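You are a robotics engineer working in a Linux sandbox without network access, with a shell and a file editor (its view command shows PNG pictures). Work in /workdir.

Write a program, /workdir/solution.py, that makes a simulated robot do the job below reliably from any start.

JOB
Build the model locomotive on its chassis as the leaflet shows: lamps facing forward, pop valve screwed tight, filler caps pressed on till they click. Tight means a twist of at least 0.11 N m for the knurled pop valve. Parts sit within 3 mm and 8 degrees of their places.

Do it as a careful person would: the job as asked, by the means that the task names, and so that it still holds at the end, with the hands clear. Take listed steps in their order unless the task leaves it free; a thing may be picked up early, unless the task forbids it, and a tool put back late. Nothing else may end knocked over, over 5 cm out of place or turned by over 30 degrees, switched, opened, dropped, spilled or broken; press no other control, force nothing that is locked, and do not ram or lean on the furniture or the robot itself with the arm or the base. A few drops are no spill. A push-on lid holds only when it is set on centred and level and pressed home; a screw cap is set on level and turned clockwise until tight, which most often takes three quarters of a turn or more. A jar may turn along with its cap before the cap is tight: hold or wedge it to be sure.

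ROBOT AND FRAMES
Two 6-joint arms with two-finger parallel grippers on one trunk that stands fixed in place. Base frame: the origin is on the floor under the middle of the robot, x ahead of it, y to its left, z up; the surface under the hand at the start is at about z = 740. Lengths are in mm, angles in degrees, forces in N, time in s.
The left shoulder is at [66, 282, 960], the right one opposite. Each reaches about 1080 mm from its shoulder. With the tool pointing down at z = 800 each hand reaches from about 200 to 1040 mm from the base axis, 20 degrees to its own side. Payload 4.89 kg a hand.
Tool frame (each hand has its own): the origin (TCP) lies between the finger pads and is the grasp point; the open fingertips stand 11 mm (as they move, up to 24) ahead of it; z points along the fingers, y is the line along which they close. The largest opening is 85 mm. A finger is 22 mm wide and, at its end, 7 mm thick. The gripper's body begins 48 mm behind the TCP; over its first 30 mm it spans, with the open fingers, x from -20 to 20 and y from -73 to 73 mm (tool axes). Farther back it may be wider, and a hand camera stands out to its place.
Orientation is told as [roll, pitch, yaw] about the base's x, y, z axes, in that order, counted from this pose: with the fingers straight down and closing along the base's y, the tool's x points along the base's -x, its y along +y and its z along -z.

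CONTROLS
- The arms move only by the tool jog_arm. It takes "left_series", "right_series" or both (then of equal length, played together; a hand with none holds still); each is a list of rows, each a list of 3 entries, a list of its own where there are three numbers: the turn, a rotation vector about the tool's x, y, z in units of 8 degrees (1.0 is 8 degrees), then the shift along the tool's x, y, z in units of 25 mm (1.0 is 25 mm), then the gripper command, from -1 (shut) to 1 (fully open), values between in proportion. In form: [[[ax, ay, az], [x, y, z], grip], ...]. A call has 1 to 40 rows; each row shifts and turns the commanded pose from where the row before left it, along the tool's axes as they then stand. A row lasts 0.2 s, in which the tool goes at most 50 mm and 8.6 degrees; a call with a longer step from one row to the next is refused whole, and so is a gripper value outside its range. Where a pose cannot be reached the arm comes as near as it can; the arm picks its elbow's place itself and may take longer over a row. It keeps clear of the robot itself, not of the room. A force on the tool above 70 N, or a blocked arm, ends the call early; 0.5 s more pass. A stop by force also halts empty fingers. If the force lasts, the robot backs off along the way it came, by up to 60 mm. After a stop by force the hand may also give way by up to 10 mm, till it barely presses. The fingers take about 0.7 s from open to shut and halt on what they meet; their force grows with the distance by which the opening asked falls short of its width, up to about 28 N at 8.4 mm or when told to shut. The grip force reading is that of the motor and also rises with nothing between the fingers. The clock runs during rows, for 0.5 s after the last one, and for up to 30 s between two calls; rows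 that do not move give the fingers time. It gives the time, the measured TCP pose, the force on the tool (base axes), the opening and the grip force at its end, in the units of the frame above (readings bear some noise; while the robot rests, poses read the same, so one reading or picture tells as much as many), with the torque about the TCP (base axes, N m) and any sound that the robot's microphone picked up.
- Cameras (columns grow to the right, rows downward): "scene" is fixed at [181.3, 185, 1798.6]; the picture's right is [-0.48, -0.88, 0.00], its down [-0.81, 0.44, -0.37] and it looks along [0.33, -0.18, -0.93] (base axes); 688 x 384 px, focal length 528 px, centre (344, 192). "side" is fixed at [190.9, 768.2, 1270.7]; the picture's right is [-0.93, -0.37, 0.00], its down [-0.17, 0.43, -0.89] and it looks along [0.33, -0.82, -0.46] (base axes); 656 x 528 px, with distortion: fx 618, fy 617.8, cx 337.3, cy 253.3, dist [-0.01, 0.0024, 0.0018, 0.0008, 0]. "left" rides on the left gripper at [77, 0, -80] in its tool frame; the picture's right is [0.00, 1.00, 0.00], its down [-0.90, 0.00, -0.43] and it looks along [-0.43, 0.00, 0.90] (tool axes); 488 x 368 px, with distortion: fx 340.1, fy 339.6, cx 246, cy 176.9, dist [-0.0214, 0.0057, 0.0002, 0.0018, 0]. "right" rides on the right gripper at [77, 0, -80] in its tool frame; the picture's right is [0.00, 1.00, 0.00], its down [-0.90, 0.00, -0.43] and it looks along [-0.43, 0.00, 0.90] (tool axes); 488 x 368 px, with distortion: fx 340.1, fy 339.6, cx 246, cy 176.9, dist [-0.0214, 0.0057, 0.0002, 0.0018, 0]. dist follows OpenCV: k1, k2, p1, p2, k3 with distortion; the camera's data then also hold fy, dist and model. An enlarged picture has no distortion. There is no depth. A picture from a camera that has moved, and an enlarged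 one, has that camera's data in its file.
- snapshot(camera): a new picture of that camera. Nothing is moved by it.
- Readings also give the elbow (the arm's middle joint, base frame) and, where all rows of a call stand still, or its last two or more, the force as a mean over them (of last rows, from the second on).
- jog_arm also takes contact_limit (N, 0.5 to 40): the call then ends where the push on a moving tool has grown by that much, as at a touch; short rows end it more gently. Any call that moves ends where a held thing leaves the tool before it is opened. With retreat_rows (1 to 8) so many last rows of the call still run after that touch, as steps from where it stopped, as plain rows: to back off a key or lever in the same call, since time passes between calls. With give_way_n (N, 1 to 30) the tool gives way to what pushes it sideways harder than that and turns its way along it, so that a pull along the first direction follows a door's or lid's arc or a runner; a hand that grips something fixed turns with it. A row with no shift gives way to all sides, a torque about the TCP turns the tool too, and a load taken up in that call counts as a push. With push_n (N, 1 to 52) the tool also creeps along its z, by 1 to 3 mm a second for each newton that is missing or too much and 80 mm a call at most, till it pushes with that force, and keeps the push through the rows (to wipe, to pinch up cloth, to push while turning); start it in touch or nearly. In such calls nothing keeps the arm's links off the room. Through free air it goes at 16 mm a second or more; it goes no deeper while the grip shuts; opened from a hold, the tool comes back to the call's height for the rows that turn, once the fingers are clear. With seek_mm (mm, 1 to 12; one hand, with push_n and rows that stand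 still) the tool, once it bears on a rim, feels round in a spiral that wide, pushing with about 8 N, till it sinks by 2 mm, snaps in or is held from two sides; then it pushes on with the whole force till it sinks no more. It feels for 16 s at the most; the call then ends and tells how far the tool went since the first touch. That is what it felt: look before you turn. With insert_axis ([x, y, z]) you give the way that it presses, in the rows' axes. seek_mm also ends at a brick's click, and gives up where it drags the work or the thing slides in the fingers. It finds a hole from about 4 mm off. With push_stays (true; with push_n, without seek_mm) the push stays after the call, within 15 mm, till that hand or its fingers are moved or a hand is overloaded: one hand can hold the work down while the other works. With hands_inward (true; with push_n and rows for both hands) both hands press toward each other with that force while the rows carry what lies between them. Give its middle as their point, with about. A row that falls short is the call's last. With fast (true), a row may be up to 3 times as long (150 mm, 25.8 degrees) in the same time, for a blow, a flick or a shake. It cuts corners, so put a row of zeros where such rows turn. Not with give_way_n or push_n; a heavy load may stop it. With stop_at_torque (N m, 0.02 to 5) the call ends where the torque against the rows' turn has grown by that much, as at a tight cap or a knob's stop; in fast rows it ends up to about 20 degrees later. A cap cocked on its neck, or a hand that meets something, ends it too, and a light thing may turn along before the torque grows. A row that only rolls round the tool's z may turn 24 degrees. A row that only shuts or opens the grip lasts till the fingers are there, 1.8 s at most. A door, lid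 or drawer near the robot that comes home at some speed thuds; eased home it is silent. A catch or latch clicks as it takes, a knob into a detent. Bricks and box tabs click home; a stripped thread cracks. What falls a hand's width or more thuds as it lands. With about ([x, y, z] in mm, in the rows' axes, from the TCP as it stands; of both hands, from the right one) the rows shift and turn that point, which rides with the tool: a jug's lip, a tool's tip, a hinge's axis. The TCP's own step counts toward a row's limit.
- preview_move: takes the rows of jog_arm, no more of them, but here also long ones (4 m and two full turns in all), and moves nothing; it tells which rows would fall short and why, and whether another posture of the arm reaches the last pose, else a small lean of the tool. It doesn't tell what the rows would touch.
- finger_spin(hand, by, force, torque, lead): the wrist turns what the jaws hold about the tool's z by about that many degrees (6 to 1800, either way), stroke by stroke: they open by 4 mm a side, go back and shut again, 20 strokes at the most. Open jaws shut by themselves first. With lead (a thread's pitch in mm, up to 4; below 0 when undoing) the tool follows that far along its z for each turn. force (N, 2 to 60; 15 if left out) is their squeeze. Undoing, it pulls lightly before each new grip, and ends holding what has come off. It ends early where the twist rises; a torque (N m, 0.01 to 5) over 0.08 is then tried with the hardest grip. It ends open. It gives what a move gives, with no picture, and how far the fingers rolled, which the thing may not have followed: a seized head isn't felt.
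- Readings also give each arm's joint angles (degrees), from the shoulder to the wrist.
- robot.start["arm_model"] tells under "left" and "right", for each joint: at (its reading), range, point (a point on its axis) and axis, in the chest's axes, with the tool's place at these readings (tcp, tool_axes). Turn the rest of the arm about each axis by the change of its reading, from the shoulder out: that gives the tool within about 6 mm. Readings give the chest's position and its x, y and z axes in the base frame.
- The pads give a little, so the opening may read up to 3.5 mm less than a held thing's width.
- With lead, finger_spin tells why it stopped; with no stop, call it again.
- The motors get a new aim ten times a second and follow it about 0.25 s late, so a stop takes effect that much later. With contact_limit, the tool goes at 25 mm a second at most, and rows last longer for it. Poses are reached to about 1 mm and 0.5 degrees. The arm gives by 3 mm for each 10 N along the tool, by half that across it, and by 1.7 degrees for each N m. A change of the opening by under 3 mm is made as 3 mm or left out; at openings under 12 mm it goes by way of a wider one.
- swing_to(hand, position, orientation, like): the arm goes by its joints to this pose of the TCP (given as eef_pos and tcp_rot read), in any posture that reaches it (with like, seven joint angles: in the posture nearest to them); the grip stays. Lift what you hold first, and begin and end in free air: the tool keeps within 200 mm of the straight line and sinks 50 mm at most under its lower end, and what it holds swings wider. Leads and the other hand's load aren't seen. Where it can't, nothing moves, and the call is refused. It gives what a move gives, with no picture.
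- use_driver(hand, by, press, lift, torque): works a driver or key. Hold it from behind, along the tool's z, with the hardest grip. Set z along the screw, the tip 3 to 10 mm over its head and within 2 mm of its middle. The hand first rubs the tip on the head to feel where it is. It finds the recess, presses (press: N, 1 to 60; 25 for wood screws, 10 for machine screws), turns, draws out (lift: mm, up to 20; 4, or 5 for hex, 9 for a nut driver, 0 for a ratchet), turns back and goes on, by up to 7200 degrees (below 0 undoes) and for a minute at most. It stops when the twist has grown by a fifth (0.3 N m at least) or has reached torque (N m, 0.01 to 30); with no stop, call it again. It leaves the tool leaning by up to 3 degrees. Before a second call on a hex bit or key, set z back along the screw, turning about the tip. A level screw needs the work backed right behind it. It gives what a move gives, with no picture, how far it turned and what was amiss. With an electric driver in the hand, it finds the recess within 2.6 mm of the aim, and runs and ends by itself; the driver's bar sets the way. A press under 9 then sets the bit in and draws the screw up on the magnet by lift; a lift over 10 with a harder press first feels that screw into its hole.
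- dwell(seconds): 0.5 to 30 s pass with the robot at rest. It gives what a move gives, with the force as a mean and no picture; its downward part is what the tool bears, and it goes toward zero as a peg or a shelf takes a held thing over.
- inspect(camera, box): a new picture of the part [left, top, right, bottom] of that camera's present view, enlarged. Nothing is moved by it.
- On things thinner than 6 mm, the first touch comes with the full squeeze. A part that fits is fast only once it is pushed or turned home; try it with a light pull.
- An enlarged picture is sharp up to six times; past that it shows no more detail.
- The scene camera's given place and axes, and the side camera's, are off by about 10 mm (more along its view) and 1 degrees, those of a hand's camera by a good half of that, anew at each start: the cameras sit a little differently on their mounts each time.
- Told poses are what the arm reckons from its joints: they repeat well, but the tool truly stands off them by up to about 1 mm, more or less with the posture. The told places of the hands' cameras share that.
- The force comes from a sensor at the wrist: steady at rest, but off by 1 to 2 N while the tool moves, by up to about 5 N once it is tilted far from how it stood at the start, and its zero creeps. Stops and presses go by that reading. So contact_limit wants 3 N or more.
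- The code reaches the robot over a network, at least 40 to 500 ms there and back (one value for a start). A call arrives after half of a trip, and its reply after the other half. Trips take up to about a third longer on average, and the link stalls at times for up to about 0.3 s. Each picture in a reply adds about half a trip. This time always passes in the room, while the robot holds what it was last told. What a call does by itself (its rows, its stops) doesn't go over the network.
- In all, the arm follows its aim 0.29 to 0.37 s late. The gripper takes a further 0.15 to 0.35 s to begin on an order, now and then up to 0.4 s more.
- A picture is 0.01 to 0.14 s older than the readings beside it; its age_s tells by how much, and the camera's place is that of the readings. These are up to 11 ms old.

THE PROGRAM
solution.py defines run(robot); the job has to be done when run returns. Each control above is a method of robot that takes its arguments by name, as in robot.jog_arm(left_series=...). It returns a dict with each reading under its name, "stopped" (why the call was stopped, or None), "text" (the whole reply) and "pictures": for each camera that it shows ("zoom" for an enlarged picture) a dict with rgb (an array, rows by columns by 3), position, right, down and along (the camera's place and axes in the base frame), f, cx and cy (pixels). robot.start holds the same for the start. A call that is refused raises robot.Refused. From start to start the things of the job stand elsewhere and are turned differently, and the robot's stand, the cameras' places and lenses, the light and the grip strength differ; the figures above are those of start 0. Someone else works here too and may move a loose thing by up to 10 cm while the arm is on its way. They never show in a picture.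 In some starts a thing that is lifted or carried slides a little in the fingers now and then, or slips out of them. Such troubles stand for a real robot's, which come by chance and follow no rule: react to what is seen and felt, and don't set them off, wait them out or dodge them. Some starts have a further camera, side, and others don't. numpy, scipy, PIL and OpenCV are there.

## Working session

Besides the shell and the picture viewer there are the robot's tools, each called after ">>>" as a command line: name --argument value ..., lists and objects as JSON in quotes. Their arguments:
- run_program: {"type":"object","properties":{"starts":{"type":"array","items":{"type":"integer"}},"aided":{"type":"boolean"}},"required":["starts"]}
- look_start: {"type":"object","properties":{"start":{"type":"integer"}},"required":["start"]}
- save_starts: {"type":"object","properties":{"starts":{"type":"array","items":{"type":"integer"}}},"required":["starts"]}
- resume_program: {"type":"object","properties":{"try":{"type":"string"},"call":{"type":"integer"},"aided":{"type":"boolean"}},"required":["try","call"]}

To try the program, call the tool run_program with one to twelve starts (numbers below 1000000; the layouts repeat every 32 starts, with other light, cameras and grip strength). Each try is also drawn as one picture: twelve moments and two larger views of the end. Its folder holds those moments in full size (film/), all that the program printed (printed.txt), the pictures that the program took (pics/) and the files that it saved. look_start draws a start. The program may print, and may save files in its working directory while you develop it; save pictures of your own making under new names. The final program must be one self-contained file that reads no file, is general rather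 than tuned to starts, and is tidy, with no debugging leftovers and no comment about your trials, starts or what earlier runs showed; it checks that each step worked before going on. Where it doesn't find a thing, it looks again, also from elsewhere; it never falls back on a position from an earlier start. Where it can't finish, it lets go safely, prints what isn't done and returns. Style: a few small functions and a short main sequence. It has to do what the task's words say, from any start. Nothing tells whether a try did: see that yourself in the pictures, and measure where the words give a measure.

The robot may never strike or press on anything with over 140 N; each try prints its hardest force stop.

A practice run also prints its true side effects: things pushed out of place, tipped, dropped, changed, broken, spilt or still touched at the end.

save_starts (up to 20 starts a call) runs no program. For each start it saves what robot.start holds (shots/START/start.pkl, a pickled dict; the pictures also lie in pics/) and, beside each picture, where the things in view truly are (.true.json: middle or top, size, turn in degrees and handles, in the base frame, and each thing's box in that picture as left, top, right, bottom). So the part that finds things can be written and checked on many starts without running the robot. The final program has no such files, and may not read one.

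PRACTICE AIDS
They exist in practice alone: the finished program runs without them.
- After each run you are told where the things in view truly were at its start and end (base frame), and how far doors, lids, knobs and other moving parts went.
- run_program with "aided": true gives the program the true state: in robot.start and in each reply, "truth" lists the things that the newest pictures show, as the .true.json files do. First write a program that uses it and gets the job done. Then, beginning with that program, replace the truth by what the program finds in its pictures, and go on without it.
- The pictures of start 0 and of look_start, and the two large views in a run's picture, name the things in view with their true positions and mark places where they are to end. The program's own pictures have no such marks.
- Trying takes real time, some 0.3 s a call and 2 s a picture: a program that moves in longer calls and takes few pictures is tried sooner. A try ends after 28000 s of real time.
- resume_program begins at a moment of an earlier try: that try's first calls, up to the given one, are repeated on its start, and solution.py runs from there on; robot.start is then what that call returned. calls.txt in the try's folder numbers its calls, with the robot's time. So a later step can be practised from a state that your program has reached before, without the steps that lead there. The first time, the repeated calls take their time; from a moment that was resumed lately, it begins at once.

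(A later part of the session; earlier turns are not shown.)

```bash
cd /workdir; cat src/40_kinematics.py src/50_hand.py src/60_moving.py
```

```text
# ---------------------------------------------------------------- the robot's body
# The left arm is the mirror image of the right one.

SHOULDER = at(60, -420, 960)
UPPER_ARM, FOREARM, SIDESTEP, WRIST, HAND = 425.0, 392.0, 134.0, 100.0, 242.0
JOINT_RANGE = np.array([[-120, 120], [-45, 108], [14, 156], [-40, 250], [22, 158], [-168, 168]])
MIRROR = {"right": np.ones(3), "left": np.array([1.0, -1.0, 1.0])}
CAMERA_MOUNT = pose(at(76.87, 0, -80.07), turn(Y, -25.455) @ turn(Z, 90))
OPEN = 85.0


def joints_for(side, tools):
    """Joint angles for a stack of tool poses, and by how many degrees they keep within their ranges."""
    x, z, position = (tools[..., :3, k] * MIRROR[side] for k in (0, 2, 3))
    wrist = position - HAND * z - SHOULDER
    span = np.maximum(np.hypot(wrist[..., 0], wrist[..., 1]), SIDESTEP)
    swing = np.arctan2(wrist[..., 1], wrist[..., 0]) - np.arcsin(SIDESTEP / span)
    ahead = np.stack([np.cos(swing), np.sin(swing), 0 * swing], -1)
    across = np.cross(Z, ahead)
    link = unit(np.cross(z, across))
    out, up = np.sum((wrist - WRIST * link) * ahead, -1), (wrist - WRIST * link)[..., 2]
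    elbow = np.arccos(np.clip((out ** 2 + up ** 2 - UPPER_ARM ** 2 - FOREARM ** 2) / (2 * UPPER_ARM * FOREARM), -1, 1))
    lift = np.arctan2(out, up) - np.arctan2(FOREARM * np.sin(elbow), UPPER_ARM + FOREARM * np.cos(elbow))
    pitch = np.arctan2(link[..., 2], np.sum(link * ahead, -1))
    bend = np.arccos(np.clip(np.sum(z * across, -1), -1, 1))
    roll = np.arctan2(-np.sum(x * np.cross(z, link), -1), -np.sum(x * link, -1))
    joints = np.degrees(np.stack([swing, lift, elbow, lift + elbow + pitch, bend, roll], -1))
    return joints, np.minimum(joints - JOINT_RANGE[:, 0], JOINT_RANGE[:, 1] - joints).min(-1)


def arm_at(side, joints):
    """The tool's pose at these joint angles, and balls (centre, radius) that fill the arm from its foot on."""
    swing, lift, elbow, wrist, bend, roll = np.radians(joints)
    ahead = at(np.cos(swing), np.sin(swing))
    across = np.cross(Z, ahead)
    upper, fore, link = (np.sin(a) * ahead + np.cos(a) * Z
                         for a in (lift, lift + elbow, lift + elbow - wrist + np.pi / 2))
    z = np.sin(bend) * np.cross(across, link) + np.cos(bend) * across
    x = -np.cos(roll) * link - np.sin(roll) * np.cross(z, link)
    end = SHOULDER + UPPER_ARM * upper + FOREARM * fore
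    cuff = end + SIDESTEP * across + WRIST * link
    balls = [(SHOULDER + way * Z, 65) for way in (-120, -60, 0, 30)]
    balls += [(SHOULDER + 138 * across + way * upper, 62) for way in np.linspace(0, UPPER_ARM, 8)]
    balls += [(end + 7 * across - way * fore, 50) for way in np.linspace(FOREARM, 0, 9)]
    balls += [(end - 15 * across, 48), (end + 70 * across, 45), (cuff - (WRIST + 15) * link, 48), (cuff - 55 * link, 45)]
    balls += [(cuff + way * z, 45) for way in (-20, 20, 60, 100)]
    x, z, position = (v * MIRROR[side] for v in (x, z, cuff + HAND * z))
    return (pose(position, np.c_[x, np.cross(z, x), z]),
            np.array([np.r_[centre * MIRROR[side], radius] for centre, radius in balls]))


def tip_reach(opening):
    """How far the fingertips stand ahead of the tool's origin."""
    return np.sqrt(57.15 ** 2 - (opening / 2 - 5.7) ** 2) - 33.0


def finger_boxes(opening):
    """Pads, their backs and the knuckles as spans along the tool's axes."""
    inner, tip = opening / 2, tip_reach(opening)
    one = [((-11, 11), (inner, inner + 7.5), (tip - 37.5, tip)),
           ((-8, 8), (inner + 7.5, inner + 14.5), (tip - 37.5, tip - 6.5)),
           ((-15, 15), (inner + 2, inner + 20), (tip - 43, tip - 37.5)),
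           ((-19.5, 19.5), (inner, inner + 36), (tip - 60, tip - 43))]
    return one + [(x, (-y[1], -y[0]), z) for x, y, z in one]


def hand_boxes(opening):
    elbows = max(69, opening / 2 + 36)
    return finger_boxes(opening) + [
        ((-19.5, 19.5), (-opening / 2 - 48, opening / 2 + 48) if opening < 42 else (-elbows, elbows), (-56, -50)),
        ((-20, 20), (-elbows, elbows), (-98, -56)), ((-38, 38), (-38, 38), (-160, -98)),
        ((-54, -29), (-19, 19), (-122, -84)), ((64, 90), (-16, 16), (-117, -84)), ((38, 100), (-16, 16), (-125, -100))]


@lru_cache(maxsize=None)
def finger_shape(opening):
    return Shape([piece for spans in finger_boxes(opening) for piece in box(MOTLEY, *spans)])


@lru_cache(maxsize=None)
def hand_balls(opening):
    """Points on the hand's surface, each with the extra room that it wants round it."""
    found = []
    for k, spans in enumerate(hand_boxes(opening)):
        step, extra = (3.0, 0.0) if k in (0, 1, 4, 5) else (9.0, 3.0)
        points = grid(*[np.linspace(a, b, int((b - a) / step) + 2) for a, b in spans])
        outer = np.any(np.isclose(points[:, :, None], np.array(spans)), axis=(1, 2))
        found.append(np.c_[points[outer], np.full(outer.sum(), extra)])
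    return np.vstack(found)
class Setback(Exception):
    """Something did not go as planned."""


class Hand:
    """One arm with its gripper and camera."""

    def __init__(self, robot, side):
        self.robot, self.side = robot, side
        self.lens = robot.start["pictures"][side]
        self.lens_error, self.zoom_error, self.bias = pose(), 1.0, O      # found by calibrate()
        self.cast = None                                        # the mat's shade in this camera
        self.skews = []                                         # told places of the camera less those of the tool
        self.load = None                                        # the held part and its pose in the tool's frame
        self.width = 0.0                                        # the opening at which it was gripped
        self.tried = []                                         # tool poses of the grips that came to nothing
        self.clicked = False
        self.note(robot.start)
        self.asked = min(self.opening, OPEN)

    def note(self, reply):
        rotation = Rotation.from_euler("xyz", reply[f"{self.side}_tcp_rot"], degrees=True).as_matrix() @ DOWN
        self.reading = pose(reply[f"{self.side}_eef_pos"], rotation)
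        self.pose = shifted(self.reading, self.bias + np.mean(self.skews or [O], axis=0))
        self.opening, self.force = reply[f"{self.side}_opening"], np.array(reply[f"{self.side}_contact_force"])
        self.clicked |= "snap" in str(reply.get("heard"))
        if self.load:
            self.load[0].pose = self.pose @ self.load[1]
        return reply

    @property
    def holds(self):
        return self.load is not None and self.opening > self.width - 5

    def holding_at(self, place):
        """The tool's pose that brings the held part to this place."""
        return place @ inverse(self.load[1])

    @property
    def mount(self):
        return CAMERA_MOUNT @ self.lens_error

    @property
    def joints(self):
        return joints_for(self.side, self.pose)[0]

    def rows(self, tools):
        steps = [inverse(a) @ b for a, b in zip([self.pose, *tools], tools)]
        grip = float(np.clip(2 * self.asked / OPEN - 1, -1, 1))
        return [[(turn_vector(step) / 8).tolist(), (step[:3, 3] / 25).tolist(), grip] for step in steps]

    def reaches(self, tools):
        return "fall short" not in self.robot.preview_move(**{f"{self.side}_series": self.rows(tools)})["text"]

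    def play(self, tools, **options):
        """Leads the tool through the poses, one row each; returns the last reply."""
        rows = self.rows(tools)
        for first in range(0, len(rows), 40):
            reply = self.note(self.robot.jog_arm(**{f"{self.side}_series": rows[first:first + 40]}, **options))
            if self.load and not self.holds:
                raise Setback(f"the {self.load[0].shape.name} has left the fingers")
            if reply["stopped"]:
                break
        return reply

    def slide(self, target, step=10.0, **options):
        """Goes straight to a pose nearby; tells whether nothing stopped it."""
        return not self.play(between(self.pose, target, step), **options)["stopped"]

    def set_fingers(self, opening):
        self.asked = opening
        self.play([self.pose])

    def push(self, direction, force, rows=5, **options):
        """Presses along a direction given in the base frame."""
        axis = (self.pose[:3, :3].T @ direction).tolist()
        return self.play([self.pose] * rows, push_n=force, insert_axis=axis, **options)

    def view(self, points=None):
        """A picture from the hand's camera, enlarged round the points."""
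        size = np.array(self.lens["rgb"].shape[1::-1])
        if points is None:
            return self.view_of(0 * size, size)
        pixels = View(self.lens, self.pose @ self.mount).project(points)
        half = size / 2 * np.clip(((np.ptp(pixels, axis=0) + 24) / size).max(), 1 / 5, 1)
        middle = np.clip((pixels.min(0) + pixels.max(0)) / 2, half, size - half)
        return self.view_of(middle - half, middle + half)

    def quarters(self):
        half = np.array(self.lens["rgb"].shape[1::-1]) / 2
        return [self.view_of(corner, corner + half) for corner in half * grid((0, 1), (0, 1))]

    def view_of(self, low, high):
        picture = self.robot.inspect(camera=self.side, box=np.r_[low, high].round().astype(int).tolist())["pictures"]["zoom"]
        told = told_pose(picture)
        self.skews.append(told[:3, 3] - apply(self.reading, CAMERA_MOUNT[:3, 3]))
        self.pose = shifted(told, self.bias) @ inverse(CAMERA_MOUNT)
        picture = {**picture, "f": picture["f"] * self.zoom_error}
        return View(picture, self.pose @ self.mount, [Thing(finger_shape(round(self.opening)), self.pose)])


def told_pose(picture):
    u, _, vt = np.linalg.svd(np.c_[picture["right"], picture["down"], picture["along"]])
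    return pose(picture["position"], u @ vt)


def between(start, end, step, degrees=6.0):
    """Evenly spaced poses that lead from one pose to another."""
    shift, rotation = end[:3, 3] - start[:3, 3], turn_vector(end @ inverse(start))
    count = int(max(np.linalg.norm(shift) / step, np.linalg.norm(rotation) / degrees)) + 1
    return [nudged(start, np.r_[shift, rotation] * k / count, start[:3, 3]) for k in range(1, count + 1)]
# ---------------------------------------------------------------- moving among things

SURROUNDINGS = surroundings()
TRUNK = Thing(Shape(box(MOTLEY, (-200, 190), (-560, 560), (0, 800))), pose())


class Bench:
    """All that is known of the workplace."""

    def __init__(self, robot):
        self.robot = robot
        self.hands = [Hand(robot, side) for side in ("right", "left")]
        self.steps = leaflet_steps()
        self.frame = self.chassis = None            # where the chassis stood at first, and the chassis now
        self.fixed = [TRUNK]
        self.loose, self.lost, self.built = [], [], {}
        self.rng = np.random.default_rng(0)

    def settle(self, frame):
        self.frame, self.chassis = frame, Thing(CHASSIS, frame)
        self.fixed = [self.chassis, TRUNK, *[Thing(thing.shape, frame @ thing.pose) for thing in SURROUNDINGS]]

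    def move_chassis(self, T):
        motion = T @ inverse(self.chassis.pose)
        for thing in (self.chassis, *self.built.values()):
            thing.pose = motion @ thing.pose

    def seat(self, step):
        return self.chassis.pose @ step.place

    def missing(self, kind):
        """How many parts of this kind are neither built in nor known to lie somewhere."""
        return (sum(step.kind is kind for step in self.steps)
                - sum(part.shape is kind for part in (*self.loose, *self.built.values())))

    def lose(self, part):
        self.loose.remove(part)
        self.lost.append(part)

    def things(self, *without):
        return [thing for thing in (*self.loose, *self.built.values(), *self.fixed) if thing not in without]

    def floor(self, points):
        """The height of the mat or the table under the points."""
        local = apply(inverse(self.frame), points)
        (left, right), (near, far) = MAT_SPANS
        on_mat = (left < local[..., 0]) & (local[..., 0] < right) & (near < local[..., 1]) & (local[..., 1] < far)
        return self.frame[2, 3] + np.where(on_mat, MAT_TOP, TABLE_TOP)


def gaps(T, balls, things, plenty=12.0):
    """How far each of the balls (centre, radius), given in the frame T, is from the nearest of the things."""
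    middle, half = (balls[:, :3].max(0) + balls[:, :3].min(0)) / 2, np.ptp(balls[:, :3], axis=0) / 2 + balls[:, 3].max()
    back, least = inverse(T), np.full(len(balls), plenty)
    for thing in things:
        shape, relative = thing.shape, back @ thing.pose
        offset, spread = apply(relative, shape.centre) - middle, np.abs(relative[:3, :3])
        if max(np.max(np.abs(offset) - half - spread @ shape.half),
               np.max(np.abs(offset @ relative[:3, :3]) - shape.half - half @ spread)) < plenty:
            local = (balls[:, :3] - relative[:3, 3]) @ relative[:3, :3]
            outside = np.abs(local - shape.centre) - shape.half
            near = np.maximum(np.maximum(outside[:, 0], outside[:, 1]), outside[:, 2]) - balls[:, 3] < least
            least[near] = np.minimum(least[near], shape.distance(local[near]) - balls[near, 3])
    return least


def room(T, balls, things, plenty=12.0):
    return gaps(T, balls, things, plenty).min()


@lru_cache(maxsize=None)
def balls_of(shape):
    cloud = np.vstack([shape.hull[::2], shape.cloud[::len(shape.cloud) // 500 + 1]])
    return np.c_[cloud, np.zeros(len(cloud))]


def rest_pose(side):
    return pose(at(150, -850, 1100) * MIRROR[side], DOWN)


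@lru_cache(maxsize=None)
def resting_neighbour(side):
    other, = set(MIRROR) - {side}
    return arm_at(other, joints_for(other, rest_pose(other))[0])[1]


def apart(balls, others):
    return (np.linalg.norm(balls[:, None, :3] - others[:, :3], axis=2) - balls[:, 3:] - others[:, 3]).min()


def hand_room(side, tool, opening, things, plenty=12.0, neighbour=None):
    """The room round the hand and its arm at this pose; below zero if the arm cannot take it."""
    joints, margin = joints_for(side, tool)
    balls = hand_balls(round(opening))
    least = room(tool, balls, things, plenty) if margin > -1 else -20.0
    if least < 0:
        return least
    arm, other = arm_at(side, joints)[1], resting_neighbour(side) if neighbour is None else neighbour
    hand = np.c_[apply(tool, balls[::25, :3]), balls[::25, 3]]
    return min(room(pose(), arm[12:] + [0, 0, 0, 8], things, least), apart(hand, arm[:12]) - 30,
               apart(np.vstack([arm, hand]), other) - 40)


def leg(side, start, end, step):
    """Poses along a straight line, turned as the joints would turn the tool by themselves."""
    first, last = (joints_for(side, T)[0] for T in (start, end))
    count = int(max(np.linalg.norm(end[:3, 3] - start[:3, 3]) / step, np.abs(last - first).max() * 4 / step)) + 1
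    tools = [start]
    for share in np.arange(1, count + 1) / count:
        turned_to = arm_at(side, first + share * (last - first))[0][:3, :3] if share < 1 else end[:3, :3]
        tools += between(tools[-1], pose(start[:3, 3] + share * (end[:3, 3] - start[:3, 3]), turned_to), step * 1.2, 8.0)
    return tools[1:]


def routes(hand, target, rng):
    """Corner poses of ways to the target, the plainest first."""
    yield [target]
    start = hand.pose
    inside, outside = (pose(spot * MIRROR[hand.side], DOWN) for spot in (at(500, -150, 1080), at(470, -560, 1100)))
    for vias in ([], [outside], [inside]):
        for rise in (0, 15, 35, 60, 100, 150, 220):
            top = max(start[2, 3], target[2, 3]) + rise
            yield [shifted(start, (top - start[2, 3]) * Z), *vias, shifted(target, (top - target[2, 3]) * Z), target]
        for way in (40, 90, 150):
            yield [advanced(start, -way), *vias, advanced(target, -way), target]
            yield [shifted(advanced(start, -way), way * Z), *vias, shifted(advanced(target, -way), way * Z), target]
    for _ in range(60):
        hub = inside[:3, 3] + rng.uniform(-1, 1, 3) * [150, 400, 120]
        backed = [shifted(advanced(T, -rng.uniform(0, 60)), rng.uniform(0, 40) * Z) for T in (start, target)]
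        drawn = [shifted(T, rng.uniform(0, 0.7) * (hub - T[:3, 3]) + rng.uniform(0, 80) * Z) for T in backed]
        yield [backed[0], *drawn, backed[1], target]


def spare_room(bench, hand, tool):
    """The room round the hand and what it holds."""
    things = bench.things(hand.load and hand.load[0])
    other, = [arm_at(h.side, h.joints)[1] for h in bench.hands if h is not hand]
    least = hand_room(hand.side, tool, max(hand.asked, hand.opening), things, neighbour=other)
    return min(least, room(tool @ hand.load[1], balls_of(hand.load[0].shape), things)) if hand.load else least


def way_out(bench, hand, tool, direction, least):
    """The nearest pose along the direction at which the hand is in free air, or else the roomiest."""
    tools = [shifted(tool, way * direction) for way in np.arange(least, 120, 6)]
    return max(tools, key=lambda T: min(round(spare_room(bench, hand, T)), 9))


def find_route(bench, hand, target):
    """Legs of a way to the target that keeps clear of everything, or None."""
    ends = [(hand.pose, spare_room(bench, hand, hand.pose)), (target, max(spare_room(bench, hand, target), 2.0))]

    def clear(tool):
        wanted = [gap - 1 + 0.05 * np.linalg.norm((tool - T)[:3, 3]) for T, gap in ends]
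        return spare_room(bench, hand, tool) >= min(10.0, *wanted)

    for corners in routes(hand, target, bench.rng):
        pairs = [(a, b) for a, b in zip([hand.pose, *corners], corners) if b is target or not np.allclose(a, b)]
        tools = np.array([hand.pose] + [tool for a, b in pairs for tool in leg(hand.side, a, b, 12.0)])
        joints, margins = joints_for(hand.side, tools)
        smooth = np.abs(np.diff(joints, axis=0)).max(initial=0) < 20 and margins.min() >= min(0, margins[0] - 0.5)
        if (smooth and all(clear(tools[k]) for k in sorted(range(1, len(tools)), key=lambda k: k * 0.618 % 1))
                and hand.reaches(tools[::-(len(tools) // 40 + 1)][::-1])):
            return pairs
    return None


def follow(hand, route):
    tools = []
    for start, end in route:
        tools += leg(hand.side, start, end, 22.0 if hand.load else 36.0) + [end]
    stopped = hand.play(tools[:-1])["stopped"]
    if stopped or np.linalg.norm((hand.pose - tools[-1])[:3, 3]) > 12:
        raise Setback(stopped or "the arm fell short")


def travel(bench, hand, target):
    """Takes the hand to the target through free air."""
    route = find_route(bench, hand, target)
    if not route:
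        raise Setback("no free way for the hand")
    follow(hand, route)


def is_parked(hand):
    return np.linalg.norm((hand.pose - rest_pose(hand.side))[:3, 3]) < 30


def park(bench, hand):
    if not is_parked(hand):
        travel(bench, hand, rest_pose(hand.side))


def make_way_for(bench, hand):
    park(bench, *[other for other in bench.hands if other is not hand])
```

```bash
cd /workdir; cat src/85_handling.py src/90_building.py
```

```text
# ---------------------------------------------------------------- handling parts

def grasp(bench, plan, part):
    """Closes the fingers on the part; returns the pose at which they found it."""
    hand, kind = plan.hand, part.shape
    LOG("  plan", hand.side, "cost", plan.cost, "w", plan.width, "grip", plan.grip[:3, 3], "leans", [angle_between((T @ plan.grip)[:3, 2], -Z).round() for T in (plan.start, plan.end)])
    hand.tried.append(plan.start @ plan.grip)
    make_way_for(bench, hand)
    hand.set_fingers(opened(plan.width))
    tool = plan.start @ plan.grip
    above = way_out(bench, hand, tool, -tool[:3, 2], 30)
    travel(bench, hand, advanced(above, -8))
    hand.slide(above, 4.0)
    start = last_look(bench, hand, part) @ plan.start
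    tool = start @ plan.grip
    hand.slide(advanced(tool, -20), 8.0)
    if not hand.slide(tool, 5.0, contact_limit=6):
        if np.linalg.norm((hand.pose - tool)[:3, 3]) > 2:
            raise Setback(f"the fingers met something on their way to the {kind.name}")
        hand.slide(advanced(hand.pose, -2))
    hand.set_fingers(0)
    LOG("  gripped", kind.name, "opening", hand.opening, "of", plan.width, "miss", P6(inverse(tool) @ hand.pose), "F", hand.force)
    if not -4 < hand.opening - plan.width < 2:
        raise Setback(f"the fingers did not close on the {kind.name}")
    return start


def take(bench, plan, part):
    """Grips the part and lifts it clear."""
    hand, kind, start = plan.hand, part.shape, grasp(bench, plan, part)
    hand.load, hand.width = (part, centred_between_fingers(inverse(hand.pose) @ start, plan.grip)), hand.opening
    if abs(start[2, 2]) < 0.15 and start[2, 3] > bench.floor(start[:3, 3]) + 25 and kind in (DOOR, BUFFER):
        hand.slide(shifted(hand.pose, (kind.depth + 4) * start[:3, 2]), 4.0)          # out of the hole that it sticks in
    hand.slide(way_out(bench, hand, hand.pose, Z, 12), 5.0)


def last_look(bench, hand, part):
    """Makes sure that the part still lies under the fingers; returns the small motion that corrects its pose."""
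    view, others = hand.view(apply(part.pose, part.shape.hull)), bench.things(part)
    T = fit_edges(part.shape, part.pose, [view], others, prior=leeway([1.5, 1.5, 0.3], [0.5, 0.5, 1.5]))
    support, count = edge_support(part.shape, T, [view], others)
    LOG("  last look", view.index, support, count, P6(T @ inverse(part.pose))[3:], apply(T, part.shape.centre) - part.centre)
    if count > 25 and support < 0.3:
        raise Setback(f"the {part.shape.name} is no longer where it was")
    motion, part.pose = T @ inverse(part.pose), T
    return motion


def centred_between_fingers(held, grip):
    """The fingers square a part to themselves as they close."""
    closing = held[:3, :3] @ grip[:3, 1]
    squared = pose(O, aligning(closing, Y)) @ held
    return shifted(squared, -apply(squared, grip[:3, 3])[1] * Y)


def check_grip(bench, hand):
    """Looks how the part sits in the fingers, for it may have slid."""
    part, axes = hand.load[0], hand.pose[:3, :3]
    view, others = hand.view(apply(part.pose, part.shape.hull)), bench.things(part)

    def fitted(T, prior):
        T = fit_edges(part.shape, T, [view], others, prior=prior)
        return T, edge_support(part.shape, T, [view], others)[0]

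    T, support = fitted(part.pose, leeway([0.5, 0.15, 0.5], [0.7, 1.5, 0.7], axes))
    LOG("  in hand", view.index, support, (apply(T, part.shape.centre) - part.centre) @ axes, turn_vector(T @ inverse(part.pose)) @ axes)
    if support < 0.55 or np.linalg.norm(apply(T, part.shape.centre) - part.centre) > 1.5:
        sinking, pads = unit(axes[2, 1] * axes[:, 1] - Z), apply(hand.pose, (tip_reach(hand.opening) - 6) * Z)
        prior = leeway([4, 0.15, 0.7], [0.7, 8, 0.7], np.c_[sinking, axes[:, 1], np.cross(sinking, axes[:, 1])])
        guesses = [nudged(part.pose, np.r_[way * sinking, angle * axes[:, 1]], pads)
                   for way, angle in grid((0, 3, 6, 10), (0, -8, 8, -18, 18))]
        slid, slid_support = max((fitted(guess, prior) for guess in guesses), key=lambda fit: fit[1])
        LOG("  slid?", slid_support, (apply(slid, part.shape.centre) - part.centre) @ axes, turn_vector(slid @ inverse(part.pose)) @ axes)
        if slid_support > support + 0.04:
            T, support = slid, slid_support
    if support > 0.35:
        hand.load, part.pose = (part, inverse(hand.pose) @ T), T


def carry_over(bench, hand, end, way, height):
    """Brings the held part to this height over its place."""
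    above = way_out(bench, hand, hand.holding_at(end), way, height + 8)
    travel(bench, hand, shifted(above, 6 * way))
    hand.slide(above, 3.0)
    check_grip(bench, hand)


def let_go(bench, hand, way=Z):
    """Opens the fingers and backs the hand out into free air."""
    hand.load = None
    hand.set_fingers(opened(hand.opening))
    back = -hand.pose[:3, 2]

    def roominess(direction):
        return sum(min(spare_room(bench, hand, shifted(hand.pose, far * direction)), 2.5) for far in (3, 7, 12, 18, 26, 40))

    direction = max((back, way, Z, unit(back + way), unit(back + Z)), key=roominess)
    hand.slide(way_out(bench, hand, hand.pose, direction, 30), 6.0)


def set_down(bench, hand, end):
    """Lowers the held part on to the mat and lets it go."""
    carry_over(bench, hand, end, Z, 4)
    hand.slide(hand.holding_at(shifted(end, 6 * Z)), 5.0, contact_limit=5)
    hand.slide(hand.holding_at(shifted(end, -6 * Z)), 2.0, contact_limit=3)
    let_go(bench, hand)


def put_aside(bench, hand):
    """Sets the held part down on a free spot, turned as near as can be to the way it is held."""
    part = hand.load[0]
    spot, things = free_spot(bench, part), bench.things(part)
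    up = part.pose[2, :3]
    rest = min((rest @ twin for rest in part.shape.rests for twin in part.shape.twins), key=lambda T: -T[2, :3] @ up)
    hanging = pose(O, part.pose[:3, :3]) @ pose(-part.shape.centre)
    ends = [pose(spot + lift * Z, turn(Z, yaw)) @ T for lift in (0, 5, 10, 20) for yaw in range(0, 360, 30)
            for T in (rest, shifted(hanging, -apply(hanging, part.shape.hull)[:, 2].min() * Z))]
    set_down(bench, hand, max(ends, key=lambda T: min(hand_room(hand.side, hand.holding_at(T), hand.opening + 6, things), 1)))


def rearrange(bench, part):
    """Moves a part that cannot go straight to its place to where it is handier, or else a neighbour that hems it in."""
    def gap(other):
        return room(part.pose, balls_of(part.shape), [other], 60.0)

    for thing in [part, *sorted((other for other in bench.loose if other is not part and gap(other) < 60), key=gap)]:
        if thing is not part and not examine(bench, thing):
            return bench.lose(thing)
        plan = plan_setting_down(bench, thing)
        if plan:
            take(bench, plan, thing)
            return set_down(bench, plan.hand, plan.end)
    raise Setback(f"the {part.shape.name} cannot be gripped where it lies")


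def recover(bench):
    """Leaves both hands empty and in free air."""
    for hand in bench.hands:
        if hand.holds:
            try:
                hand.slide(way_out(bench, hand, hand.pose, Z, 0), 5.0, contact_limit=10)
                put_aside(bench, hand)
            except Setback as setback:
                print(f"Could not set the part down neatly: {setback}.")
        if hand.load:
            bench.lose(hand.load[0])
        if hand.load or spare_room(bench, hand, hand.pose) < 9:
            let_go(bench, hand)
# ---------------------------------------------------------------- building

TIGHT = 0.15                # N m, safely over the 0.11 that the pop valve needs


def find_seat(bench, hand, step):
    """The step's place as the hand's camera sees it from here; the chassis may have crept."""
    chassis, others = bench.chassis, bench.things(bench.chassis)
    view = hand.view(apply(bench.seat(step), grid(*[(-55, 55)] * 2, (-30, 10))))
    T = fit_edges(CHASSIS, chassis.pose, [view], others, prior=leeway([1.5, 1.5, 0.01], [0.01, 0.01, 0.4]))
    support, count = edge_support(CHASSIS, T, [view], others)
    LOG("  chassis", view.index, support, count, (apply(T, step.place[:3, 3]) - bench.seat(step)[:3, 3]), P6(inverse(bench.frame) @ T))
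    if support > 0.4 and count > 40:
        bench.move_chassis(T)
    return bench.seat(step)


def insert(bench, plan, step):
    """Sets the held part on its place, feeling for it if need be, until it has sunk home."""
    hand, kind, way = plan.hand, step.kind, plan.way
    twin, part = inverse(bench.seat(step)) @ plan.end, hand.load[0]
    hand.tried.append(plan.end @ plan.grip)

    def height():
        return (part.pose - end)[:3, 3] @ way - kind.proud

    for _ in range(3):
        carry_over(bench, hand, bench.seat(step) @ twin, way, kind.depth)
        end = find_seat(bench, hand, step) @ twin
        if hand_room(hand.side, hand.holding_at(end), hand.opening, bench.things(part)) < -1:
            raise Setback(f"the {kind.name} has slid too far in the fingers")
        hand.slide(hand.holding_at(shifted(end, (kind.depth + 4) * way)), 5.0, contact_limit=5)
        hand.slide(hand.holding_at(shifted(end, -3 * way)), 2.0, contact_limit=4)
        LOG("    touch", P6(inverse(end) @ part.pose), "F", hand.force, "op", hand.opening)
        before = np.inf
        while 1.0 < height() < before - 1.5:
            before = height()
            hand.push(-way, 8, rows=8)
            LOG("    push", P6(inverse(end) @ part.pose), "F", hand.force)
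        if height() > 1.8:
            hand.push(-way, 12, seek_mm=4)
            LOG("    seek", P6(inverse(end) @ part.pose), "F", hand.force)
        if height() <= 1.8:
            return hand.tried.clear()
        hand.slide(shifted(hand.pose, (kind.depth + 4) * way), 4.0)
    raise Setback(f"the {kind.name} would not go on")


def put_on(bench, step, part):
    """Puts the part on its place, or else makes it easier to get at."""
    kind, goal = step.kind, bench.seat(step)
    plan = best_plan(bench, part, goal @ kind.twins, goal[:3, 2], for_screwing=kind is VALVE)
    if not plan:
        return rearrange(bench, part)
    take(bench, plan, part)
    insert(bench, plan, step)
    part.pose = advanced(bench.seat(step) @ inverse(goal) @ plan.end, kind.proud)
    let_go(bench, plan.hand, plan.way)
    if not examine(bench, part, search=False):
        bench.lose(part)


def screw_tight(bench, valve):
    """Turns the valve clockwise until it has twice refused to go further."""
    valve.pose = pose(valve.pose[:3, 3], bench.chassis.pose[:3, :3])
    plan = best_plan(bench, valve, [valve.pose @ twin for twin in VALVE.twins], Z, for_screwing=True)
    if not plan:
        raise Setback("the pop valve cannot be gripped for turning")
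    hand, refusals = plan.hand, 0
    grasp(bench, plan, valve)
    top = hand.pose[2, 3]
    for _ in range(8):
        reply = hand.note(bench.robot.finger_spin(hand=hand.side, by=720, torque=TIGHT, lead=1.5))
        refusals = refusals + 1 if "rose to the torque" in reply["text"] else 0
        LOG("  sunk", top - hand.pose[2, 3], hand.force)
        if refusals == 2:
            break
    valve.pose = shifted(valve.pose, (hand.pose[2, 3] - top) * Z)
    let_go(bench, hand)
    return refusals == 2


def press_home(bench, cap):
    """Presses a cap down with the shut fingertips; tells whether it has clicked."""
    hand = hand_for(bench, cap.centre)
    over = apply(cap.pose, cap.shape.hull[:, 2].max() * Z) + (tip_reach(0) + 10) * Z
    tool = max((pose(over, turn(Z, yaw) @ DOWN) for yaw in range(0, 360, 15)),
               key=lambda T: min(hand_room(hand.side, advanced(T, 10), 0, bench.things(cap)), 8)
               - np.linalg.norm(turn_vector(T @ inverse(hand.pose))) / 100)
    hand.set_fingers(0)
    travel(bench, hand, advanced(tool, -8))
    hand.slide(advanced(tool, 4), 3.0)
    hand.slide(advanced(tool, 14), 2.0, contact_limit=4)
    LOG("  touched", hand.pose[2, 3] - tip_reach(0) - 13 - bench.frame[2, 3], hand.force)
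    for force in (34, 45):
        hand.push(-Z, force, rows=10)
        clicked = any(each.clicked for each in bench.hands)
        LOG("  pressed", clicked, hand.pose[2, 3] - tip_reach(0) - 13 - bench.frame[2, 3], hand.force)
        if clicked:
            break
    hand.slide(advanced(tool, -25))
    cap.pose = advanced(cap.pose, -CAP.proud * clicked)
    return clicked


def in_place(bench, step, part, proud=0.0):
    """Whether the part, as last seen, sits well within the job's tolerances, or no more than so much too high."""
    kind, offsets = step.kind, np.linalg.inv(bench.seat(step) @ step.kind.twins) @ part.pose
    shift = apply(inverse(bench.seat(step)), part.centre) - kind.centre
    angle = (angle_between(offsets[0][:3, 2], Z) if len(offsets) == ROUND
             else min(np.linalg.norm(turn_vector(offset)) for offset in offsets))
    LOG(*["  in place?", kind.name, shift, angle] * int(np.linalg.norm(shift) < 20))
    return part in bench.loose and np.linalg.norm(shift - np.clip(shift[2], 0, proud) * Z) < 2.5 and angle < 7


def attempt(bench, step):
    """Brings a step of the leaflet as far as it can, and enters it as built once it has been seen to be right."""
    kind = step.kind
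    part = find_part(bench, kind, bench.seat(step)[:3, 3])
    if not in_place(bench, step, part, kind.proud):
        for hand in bench.hands:
            hand.clicked = False
        put_on(bench, step, part)
    if kind.proud and in_place(bench, step, part, kind.proud):
        if not (screw_tight if kind is VALVE else press_home)(bench, part):
            raise Setback(f"the {kind.name} is not fast yet")
        if not examine(bench, part, search=False):
            bench.lose(part)
    if in_place(bench, step, part):
        bench.loose.remove(part)
        bench.built[step] = part


def carry_out(bench, step):
    """Does one step, starting afresh after each setback."""
    for hand in bench.hands:
        hand.tried.clear()
    for count in range(12):
        LOG("=====", step.kind.name)
        try:
            if count in (3, 7):
                survey(bench)
            attempt(bench, step)
        except (Setback, bench.robot.Refused) as setback:
            print(f"Trying again: {setback}.")
            LOG("SETBACK", setback)
            recover(bench)
        if step in bench.built:
            return
    raise Setback(f"the {step.kind.name} could not be put on")


def check_model(bench):
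    """Looks the model over from all round, and strikes off the steps whose part may have shifted since."""
    hand, views = hand_for(bench, bench.chassis.centre), []
    whole = Thing(Shape(box(MOTLEY, (-125, 140), (-55, 55), (-25, 110))), bench.chassis.pose)
    for face in (at(1, 0, 1), at(0, -1, 1), at(-1, 0, 1), at(0, 1, 3)):
        aim(bench, hand, whole, [], (330, 400), (15, 30, 45), bench.frame[:3, :3] @ face)
        views += hand.quarters()
    for step, part in list(bench.built.items()):
        others = bench.things(part)
        T = fit_edges(part.shape, part.pose, views, others, prior=leeway(3, 4))
        support, count = edge_support(part.shape, T, views, others)
        LOG("  check", step.kind.name, support, count, P6(inverse(part.pose) @ T))
        if count > 30 and (support < 0.35 or np.linalg.norm(apply(T, part.shape.centre) - part.centre) > 3):
            bench.loose.append(bench.built.pop(step))


def build(bench):
    for _ in range(2):
        for step in bench.steps:
            if step not in bench.built:
                carry_out(bench, step)
        if _ == 0:
            check_model(bench)


def run(robot):
    bench = Bench(robot)
    try:
        get_bearings(bench)
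        for _ in range(3):
            if any(map(bench.missing, LARGEST_FIRST)):
                survey(bench)
        build(bench)
    except (Setback, robot.Refused) as setback:
        print(f"Stopped: {setback}.")
    try:
        recover(bench)
        for hand in bench.hands:
            park(bench, hand)
    except (Setback, robot.Refused) as setback:
        print(f"The arms stay where they are: {setback}.")
    undone = [step.kind.name for step in bench.steps if step not in bench.built]
    print("Not done: " + ", ".join(undone) + "." if undone else "The locomotive is built.")
```

```bash
cd /workdir; cat src/70_looking.py src/72_finding.py
```

```text
# ---------------------------------------------------------------- looking

PATCH = Shape(box(MAT, (-60, 60), (-50, 50), (0, 2)))
STATIONS = [(90, -150), (70, 90), (350, 110), (370, -140)]       # on the hand's half of the table
DECK_HEIGHT = 740 - TABLE_TOP


def viewpoints(hand, target, distances, leans):
    """Tool poses that aim the camera at the target, the directions that it is seen from, and the effort of each."""
    heading, lean, spin, distance = grid(range(0, 360, 30), leans, range(0, 360, 40), distances).T
    axes = Rotation.from_euler("ZYZ", np.c_[heading, 180 - lean, spin], degrees=True).as_matrix()
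    tools = poses(target - distance[:, None] * axes[:, :, 2], axes) @ inverse(hand.mount)
    joints, margins = joints_for(hand.side, tools)
    tilts = angle_between(tools[:, :3, 2], -Z)
    effort = np.abs(joints - hand.joints).max(1) / 120 + (tilts / 60) ** 2 + (distance - min(distances)) / 150
    usable = (margins > 3) & (tilts < 65)
    return tools[usable], -axes[usable, :, 2], effort[usable]


def aim(bench, hand, thing, views, distances, leans, face=None):
    """Goes to where the thing is in plain sight: from another side than in the earlier views, or facing a side of it."""
    tools, sides, cost = viewpoints(hand, thing.centre, distances, leans)
    points = apply(thing.pose, thing.shape.cloud[::len(thing.shape.cloud) // 40])
    others, things = bench.things(thing), bench.things()
    for side in np.unique(sides.round(3), axis=0):
        cost[sides @ side > 0.999] += 4 * hidden(thing.centre + distances[0] * side, points, others, 3.0).mean()
    for view in views:
        cost += 3 * np.clip(1 - angle_between(sides, view.eye - thing.centre) / 55, 0, 1)
    if face is not None:
        cost += angle_between(sides, face) / 15
    for tool in tools[np.argsort(cost)[:300]]:
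        route = hand_room(hand.side, tool, OPEN, things) >= 12 and find_route(bench, hand, tool)
        if route:
            return follow(hand, route)
    raise Setback("no place to look from")


def next_view(bench, hand, thing, views, distances=(175, 220, 280), leans=(12, 30, 48), face=None):
    aim(bench, hand, thing, views, distances, leans, face)
    return hand.view(apply(thing.pose, thing.shape.hull))


def overlook(bench, hand, spot, earlier=(), face=None):
    """Pictures of the surroundings of a spot on the table."""
    aim(bench, hand, Thing(PATCH, pose(spot)), earlier, (380, 440, 520), (8, 22, 36), face)
    return hand.quarters()


def call_up(bench, hand):
    """Gives the hand the room to itself and opens its fingers, which would block its camera's view."""
    make_way_for(bench, hand)
    if hand.asked < OPEN:
        hand.set_fingers(OPEN)
    return hand


def hand_for(bench, spot):
    """The hand that looks after this part of the table; near the middle, the one that is already at work."""
    x = apply(inverse(bench.frame), spot)[0]
    return call_up(bench, max(bench.hands, key=lambda hand: MIRROR[hand.side][1] * x - 280 * is_parked(hand)))


def chassis_in(view, guess):
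    """The chassis's pose in a picture, and how well the picture bears it out."""
    fits = [fit_edges(CHASSIS, T, [view], reaches=(6, 6, 4, 2.5, 1.5, 1, 0.6, 0.5), prior=leeway(20, 5))
            for T in (guess, spot_chassis(view, guess[2, 3])[0]) if angle_between(T[:3, 0], guess[:3, 0]) < 20]
    return max(((T, edge_support(CHASSIS, T, [view])[0]) for T in fits), key=lambda fit: fit[1])


def calibrate(bench, hand):
    """Finds how the hand's camera sits on its mount by looking at the chassis from several sides.

    Returns the chassis's pose as this hand sees it."""
    views, traced, guess = [], [], bench.chassis.pose
    for distances, leans in 2 * [((300,), (12,)), ((230,), (42,)), ((300,), (42,)), ((190,), (12, 30)),
                                 ((230,), (42,)), ((360,), (30,))]:
        aim(bench, hand, Thing(CHASSIS, guess), views, distances, leans)
        views.append(hand.view(apply(guess, CHASSIS.hull * 1.1)))
        T, support = chassis_in(views[-1], guess)
        LOG("  chassis", support, P6(inverse(guess) @ T))
        if support > 0.4:
            edges = visible_edges(CHASSIS, T, views[-1], [])
            guess = guess if traced else pose(T[:3, 3], aligning(T[:3, 2], Z) @ T[:3, :3])
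            traced.append((views[-1], edges[:, :3], *trace_edges(views[-1], T, edges, 0.5)[:3]))
        if len(traced) == 6:
            break
    if len(traced) < 4:
        raise Setback("the chassis is not where it seemed to be")

    def chassis_at(x):
        return nudged(guess, np.r_[x[6:9], 0, 0, x[9]], guess[:3, 3])

    def misses(x):
        found = []
        for view, points, steps, normals, trust in traced:
            undone = view.camera @ inverse(nudged(pose(), x[:6], O)) @ inverse(view.camera)
            pixels = view.middle + (view.project(apply(undone @ chassis_at(x), points)) - view.middle) * (1 + x[10] / 100)
            found.append(trust * np.sum((pixels - steps) * normals, 1))
        return np.concatenate(found)

    x = least_squares(misses, least_squares(misses, np.zeros(11), loss="soft_l1").x, loss="cauchy", f_scale=0.5).x
    hand.lens_error, hand.zoom_error = hand.lens_error @ nudged(pose(), x[:6], O), hand.zoom_error * (1 + x[10] / 100)
    hand.cast = Evidence(traced[0][0], bench.things()).cast
    LOG("calibration", hand.side, x.round(2), np.median(np.abs(misses(x))), P6(chassis_at(x)))
    return chassis_at(x)


def get_bearings(bench):
    """Finds the chassis, and the table with it, and tunes both hands to agree on where it is."""
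    pictures, (right, left) = bench.robot.start["pictures"], bench.hands
    for _ in range(3):
        found = [spot_chassis(View(picture, told_pose(picture)), DECK_HEIGHT) for picture in pictures.values()]
        facing_robot = [(T, clarity) for T, clarity in found if T[:2, 1] @ T[:2, 3] > 0 and clarity > 0.5]
        LOG("spotted", [(P6(T), round(c, 2)) for T, c in found])
        try:
            if facing_robot:
                bench.settle(max(facing_robot, key=lambda fit: fit[1])[0])
                bench.settle(calibrate(bench, call_up(bench, right)))
                left.bias = left.bias + (bench.frame - calibrate(bench, call_up(bench, left)))[:3, 3]
                return
        except Setback as setback:
            print(f"Looking again: {setback}.")
        for hand in bench.hands:
            park(bench, hand)
        pictures = {name: bench.robot.snapshot(camera=name)["pictures"][name] for name in pictures}
    raise Setback("the chassis was not found")
# ---------------------------------------------------------------- keeping track of the loose parts

LARGEST_FIRST = [BOILER, BUNKER, FRONT, ROOF, TANK, SMOKEBOX, DOOR, GAS, DOME, CHIMNEY, VALVE, BUFFER, LAMP, CAP]
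IN_HOLDER = pose(at(228.5, -50.5, -44), turn(Y, 90))            # where the smokebox door is kept


@dataclass
class Sighting:
    part: Thing
    support: float          # the share of its edges that the pictures bear out
    match: float            # how well its colours agree, up to 1
    front: float            # how clearly its badge shows, up to 1; below zero if that side is seen to be blank
    merit: float

    @property
    def likely(self):
        return self.support > (0.45 if self.match > 0.1 else 0.55)


def badge_seen(part, views, others):
    """From 1 where the mark on the part's front stands out to -1 where it is lacking; 0 if no picture shows that side."""
    verdicts = []
    for view in views if part.shape.badge else ():
        spots = [apply(part.pose, points) for points in part.shape.badge[:2]]
        spots = [points[view.shows(points) & ~hidden(view.eye, points, [part, *others, *view.riders])] for points in spots]
        if angle_between(view.eye - part.centre, part.pose[:3, 0]) < 72 and min(map(len, spots)) > 4:
            inside, beside = (np.median(view.tones[tuple(view.project(points).round().astype(int).T[::-1])], 0)
                              for points in spots)
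            verdicts.append(np.clip(2 * (inside - beside) @ part.shape.badge[2] - 1, -1, 1))
    return np.mean(verdicts or [0.0])


def sighting(bench, kind, T, evidence, others):
    """Fits a part to the pictures from a first guess and rates the result."""
    centre = apply(T, kind.centre)
    evidence = [e for e in evidence if e.view.shows(centre, -kind.radius * e.view.scale(centre))]
    views = [e.view for e in evidence]
    others = [other for other in others if other.distance(centre[None])[0] < kind.radius + 100]
    part = Thing(kind, fit_edges(kind, T, views, others))
    support, count = edge_support(kind, part.pose, views, others)
    gain, area, seen = exact_gain(part, evidence)
    match, spaces = gain / max(area, 1) / SURE, gaps(part.pose, balls_of(kind), others)
    astray = max(spaces.min(), -spaces[balls_of(kind)[:, 2] >= 0].min())       # afloat, or sunk into something
    belief = (0.1 + np.exp(-(max(astray - 1.5, 0) / 5) ** 2)) * (1.0 if part.pose[2, 2] > 0.9 else 0.85)
    front = badge_seen(part, views, others)
    merit = max(match + 0.2, 0.05) * support ** 2 * belief * 2 ** front * area * count ** 0.5 / seen ** 1.5
    return Sighting(part, support, match, front, merit)


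def turned_round(part, evidence, floor, rng):
    """Other ways in which the part might lie at the same place: flipped about its middle, or at rest on any side."""
    kind, foot = part.shape, at(*part.centre[:2], floor(part.centre))
    flips = part.pose @ pose(kind.centre) @ poses(O, Rotation.create_group("O").as_matrix()) @ pose(-kind.centre)
    groups = [flips, *[np.array([pose(foot, turn(Z, yaw)) @ rest for yaw in range(0, 360, 15)]) for rest in kind.rests]]
    gains = [quick_gains(kind, group, evidence) for group in groups]
    enough = 0.6 * max(each.max() for each in gains)
    return [*refined(kind, np.concatenate(groups), evidence, floor, rng, 3),
            *[T for group, each in zip(groups, gains) if each.max() > enough
              for T in distinct(kind, group[each > enough], each[each > enough], 5 if group is flips else 1, 0.5)]]


def locate(bench, kind, evidence, hints=(), without=None, search=True, duds=()):
    """The best sighting of such a part at the hinted places or among what the pictures leave unexplained, or None."""
    others, rng = bench.things(without), bench.rng
    hints = [*hints, *[bench.frame @ IN_HOLDER] * (kind is DOOR)]

    def best_of(places, *rivals):
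        return max([*rivals, *[sighting(bench, kind, T, evidence, others) for T in places]], key=lambda s: s.merit)

    colours = np.flatnonzero(np.bincount(kind.skin[:, 6].astype(int)) > 0.17 * len(kind.skin)) if search else []
    places = np.array([*hints, *[T for colour in colours for T in first_guesses(kind, colour, evidence, rng, 2500)]])
    for dud in duds if len(places) else ():
        places = places[np.linalg.norm(places[:, :3, 3] - dud.centre, axis=1) > kind.radius + 30]
    if not len(places):
        return None
    best = best_of(hints[:1] if not search else [*hints, *refined(kind, places, evidence, bench.floor, rng, 3)])
    if search:
        best = best_of(turned_round(best.part, evidence, bench.floor, rng), best)
    if kind.badge:
        best = best_of([best.part.pose @ pose(O, turn(Z, yaw)) for yaw in (90, 180, 270)], best)
    for _ in range(5):
        if best.merit > 0 and best.support < 0.62:
            best = best_of([nudged(best.part.pose, rng.normal(size=6) * [3, 3, 1.5, 4, 4, 4], best.part.centre)], best)
    return best


def enter_parts(bench, kinds, evidence, hints=()):
    """Adds the missing parts that the pictures show to the loose ones, the clearest cases first."""
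    hints, duds = list(hints), []
    for needed in (0.66, 0.55, 0.0, 0.0, 0.0, 0.0):
        for kind in kinds:
            while bench.missing(kind):
                found = locate(bench, kind, evidence, [part.pose for part in hints if part.shape is kind],
                               duds=[part for part in duds if part.shape is kind])
                LOG("  survey", needed, kind.name, *([found.support, found.match, P6(inverse(bench.frame) @ found.part.pose).round()] if found else []))
                if found and found.likely and found.support < needed:
                    hints.append(found.part)
                elif found and not found.likely and not needed:
                    duds.append(found.part)
                if not found or not found.likely or found.support < needed:
                    break
                bench.loose.append(found.part)
                for each in evidence:
                    each.add(found.part)


def survey(bench):
    """Looks over the whole table, never twice from the same places, and finds all loose parts anew."""
    evidence = []
    for hand in sorted(bench.hands, key=lambda hand: is_parked(hand)):
        for x, y in STATIONS + bench.rng.uniform(-1, 1, (len(STATIONS), 2)) * (50 if bench.loose else 0):
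            spot = apply(bench.frame, at(MIRROR[hand.side][1] * x, y, MAT_TOP + 5))
            views = overlook(bench, call_up(bench, hand), spot, face=bench.frame[:3, :3] @ at(0, y / 500, 1))
            evidence += [Evidence(view, bench.things(*bench.loose), hand.cast) for view in views]
    earlier, bench.loose = bench.loose, []
    enter_parts(bench, LARGEST_FIRST, evidence, earlier)


def look_around(bench, part):
    """Searches for a lost part round the place where it was last known to be."""
    spot, evidence = at(*part.centre[:2], bench.floor(part.centre) + 5), []
    hand = hand_for(bench, spot)
    for _ in range(2):
        views = overlook(bench, hand, spot, [each.view for each in evidence[:1]])
        evidence += [Evidence(view, bench.things(), hand.cast) for view in views]
    enter_parts(bench, [part.shape], evidence, [part])


def examine(bench, part, search=True):
    """Looks closely at a part from two sides or more and corrects its pose; tells whether it is there."""
    hand, kind, evidence = hand_for(bench, part.centre), part.shape, []
    for count in range(1, 6):
        face = part.pose[:3, 0] if kind.badge and evidence and part.pose[2, 0] > -0.5 else None
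        view = next_view(bench, hand, part, [each.view for each in evidence], face=face)
        evidence.append(Evidence(view, bench.things(part), hand.cast))
        if count == 1:
            continue
        found = locate(bench, kind, evidence, [part.pose], part, search)
        LOG("  examined", kind.name, hand.side, view.index, *([found.support, found.match, found.front, P6(inverse(part.pose) @ found.part.pose).round(1)] if found else []))
        if not found or not found.likely:
            if not found or found.support < 0.25 or count > 2:
                return False
            continue
        part.pose = found.part.pose
        whole = [each.view for each in evidence if each.view.shows(apply(part.pose, kind.hull)).all()]
        if len(whole) > 1 and (not kind.badge or found.front > 0.3 or part.pose[2, 0] < -0.5 or count > 3):
            return True
    return False


def find_part(bench, kind, near):
    """The nearest loose part of this kind, just examined."""
    for _ in range(5):
        while bench.lost:
            look_around(bench, bench.lost.pop())
        if bench.missing(kind):
            survey(bench)
        parts = [part for part in bench.loose if part.shape is kind]
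        if parts:
            part = min(parts, key=lambda part: np.linalg.norm(part.centre - near))
            if examine(bench, part):
                return part
            bench.lose(part)
    raise Setback(f"no {kind.name} was found")
```

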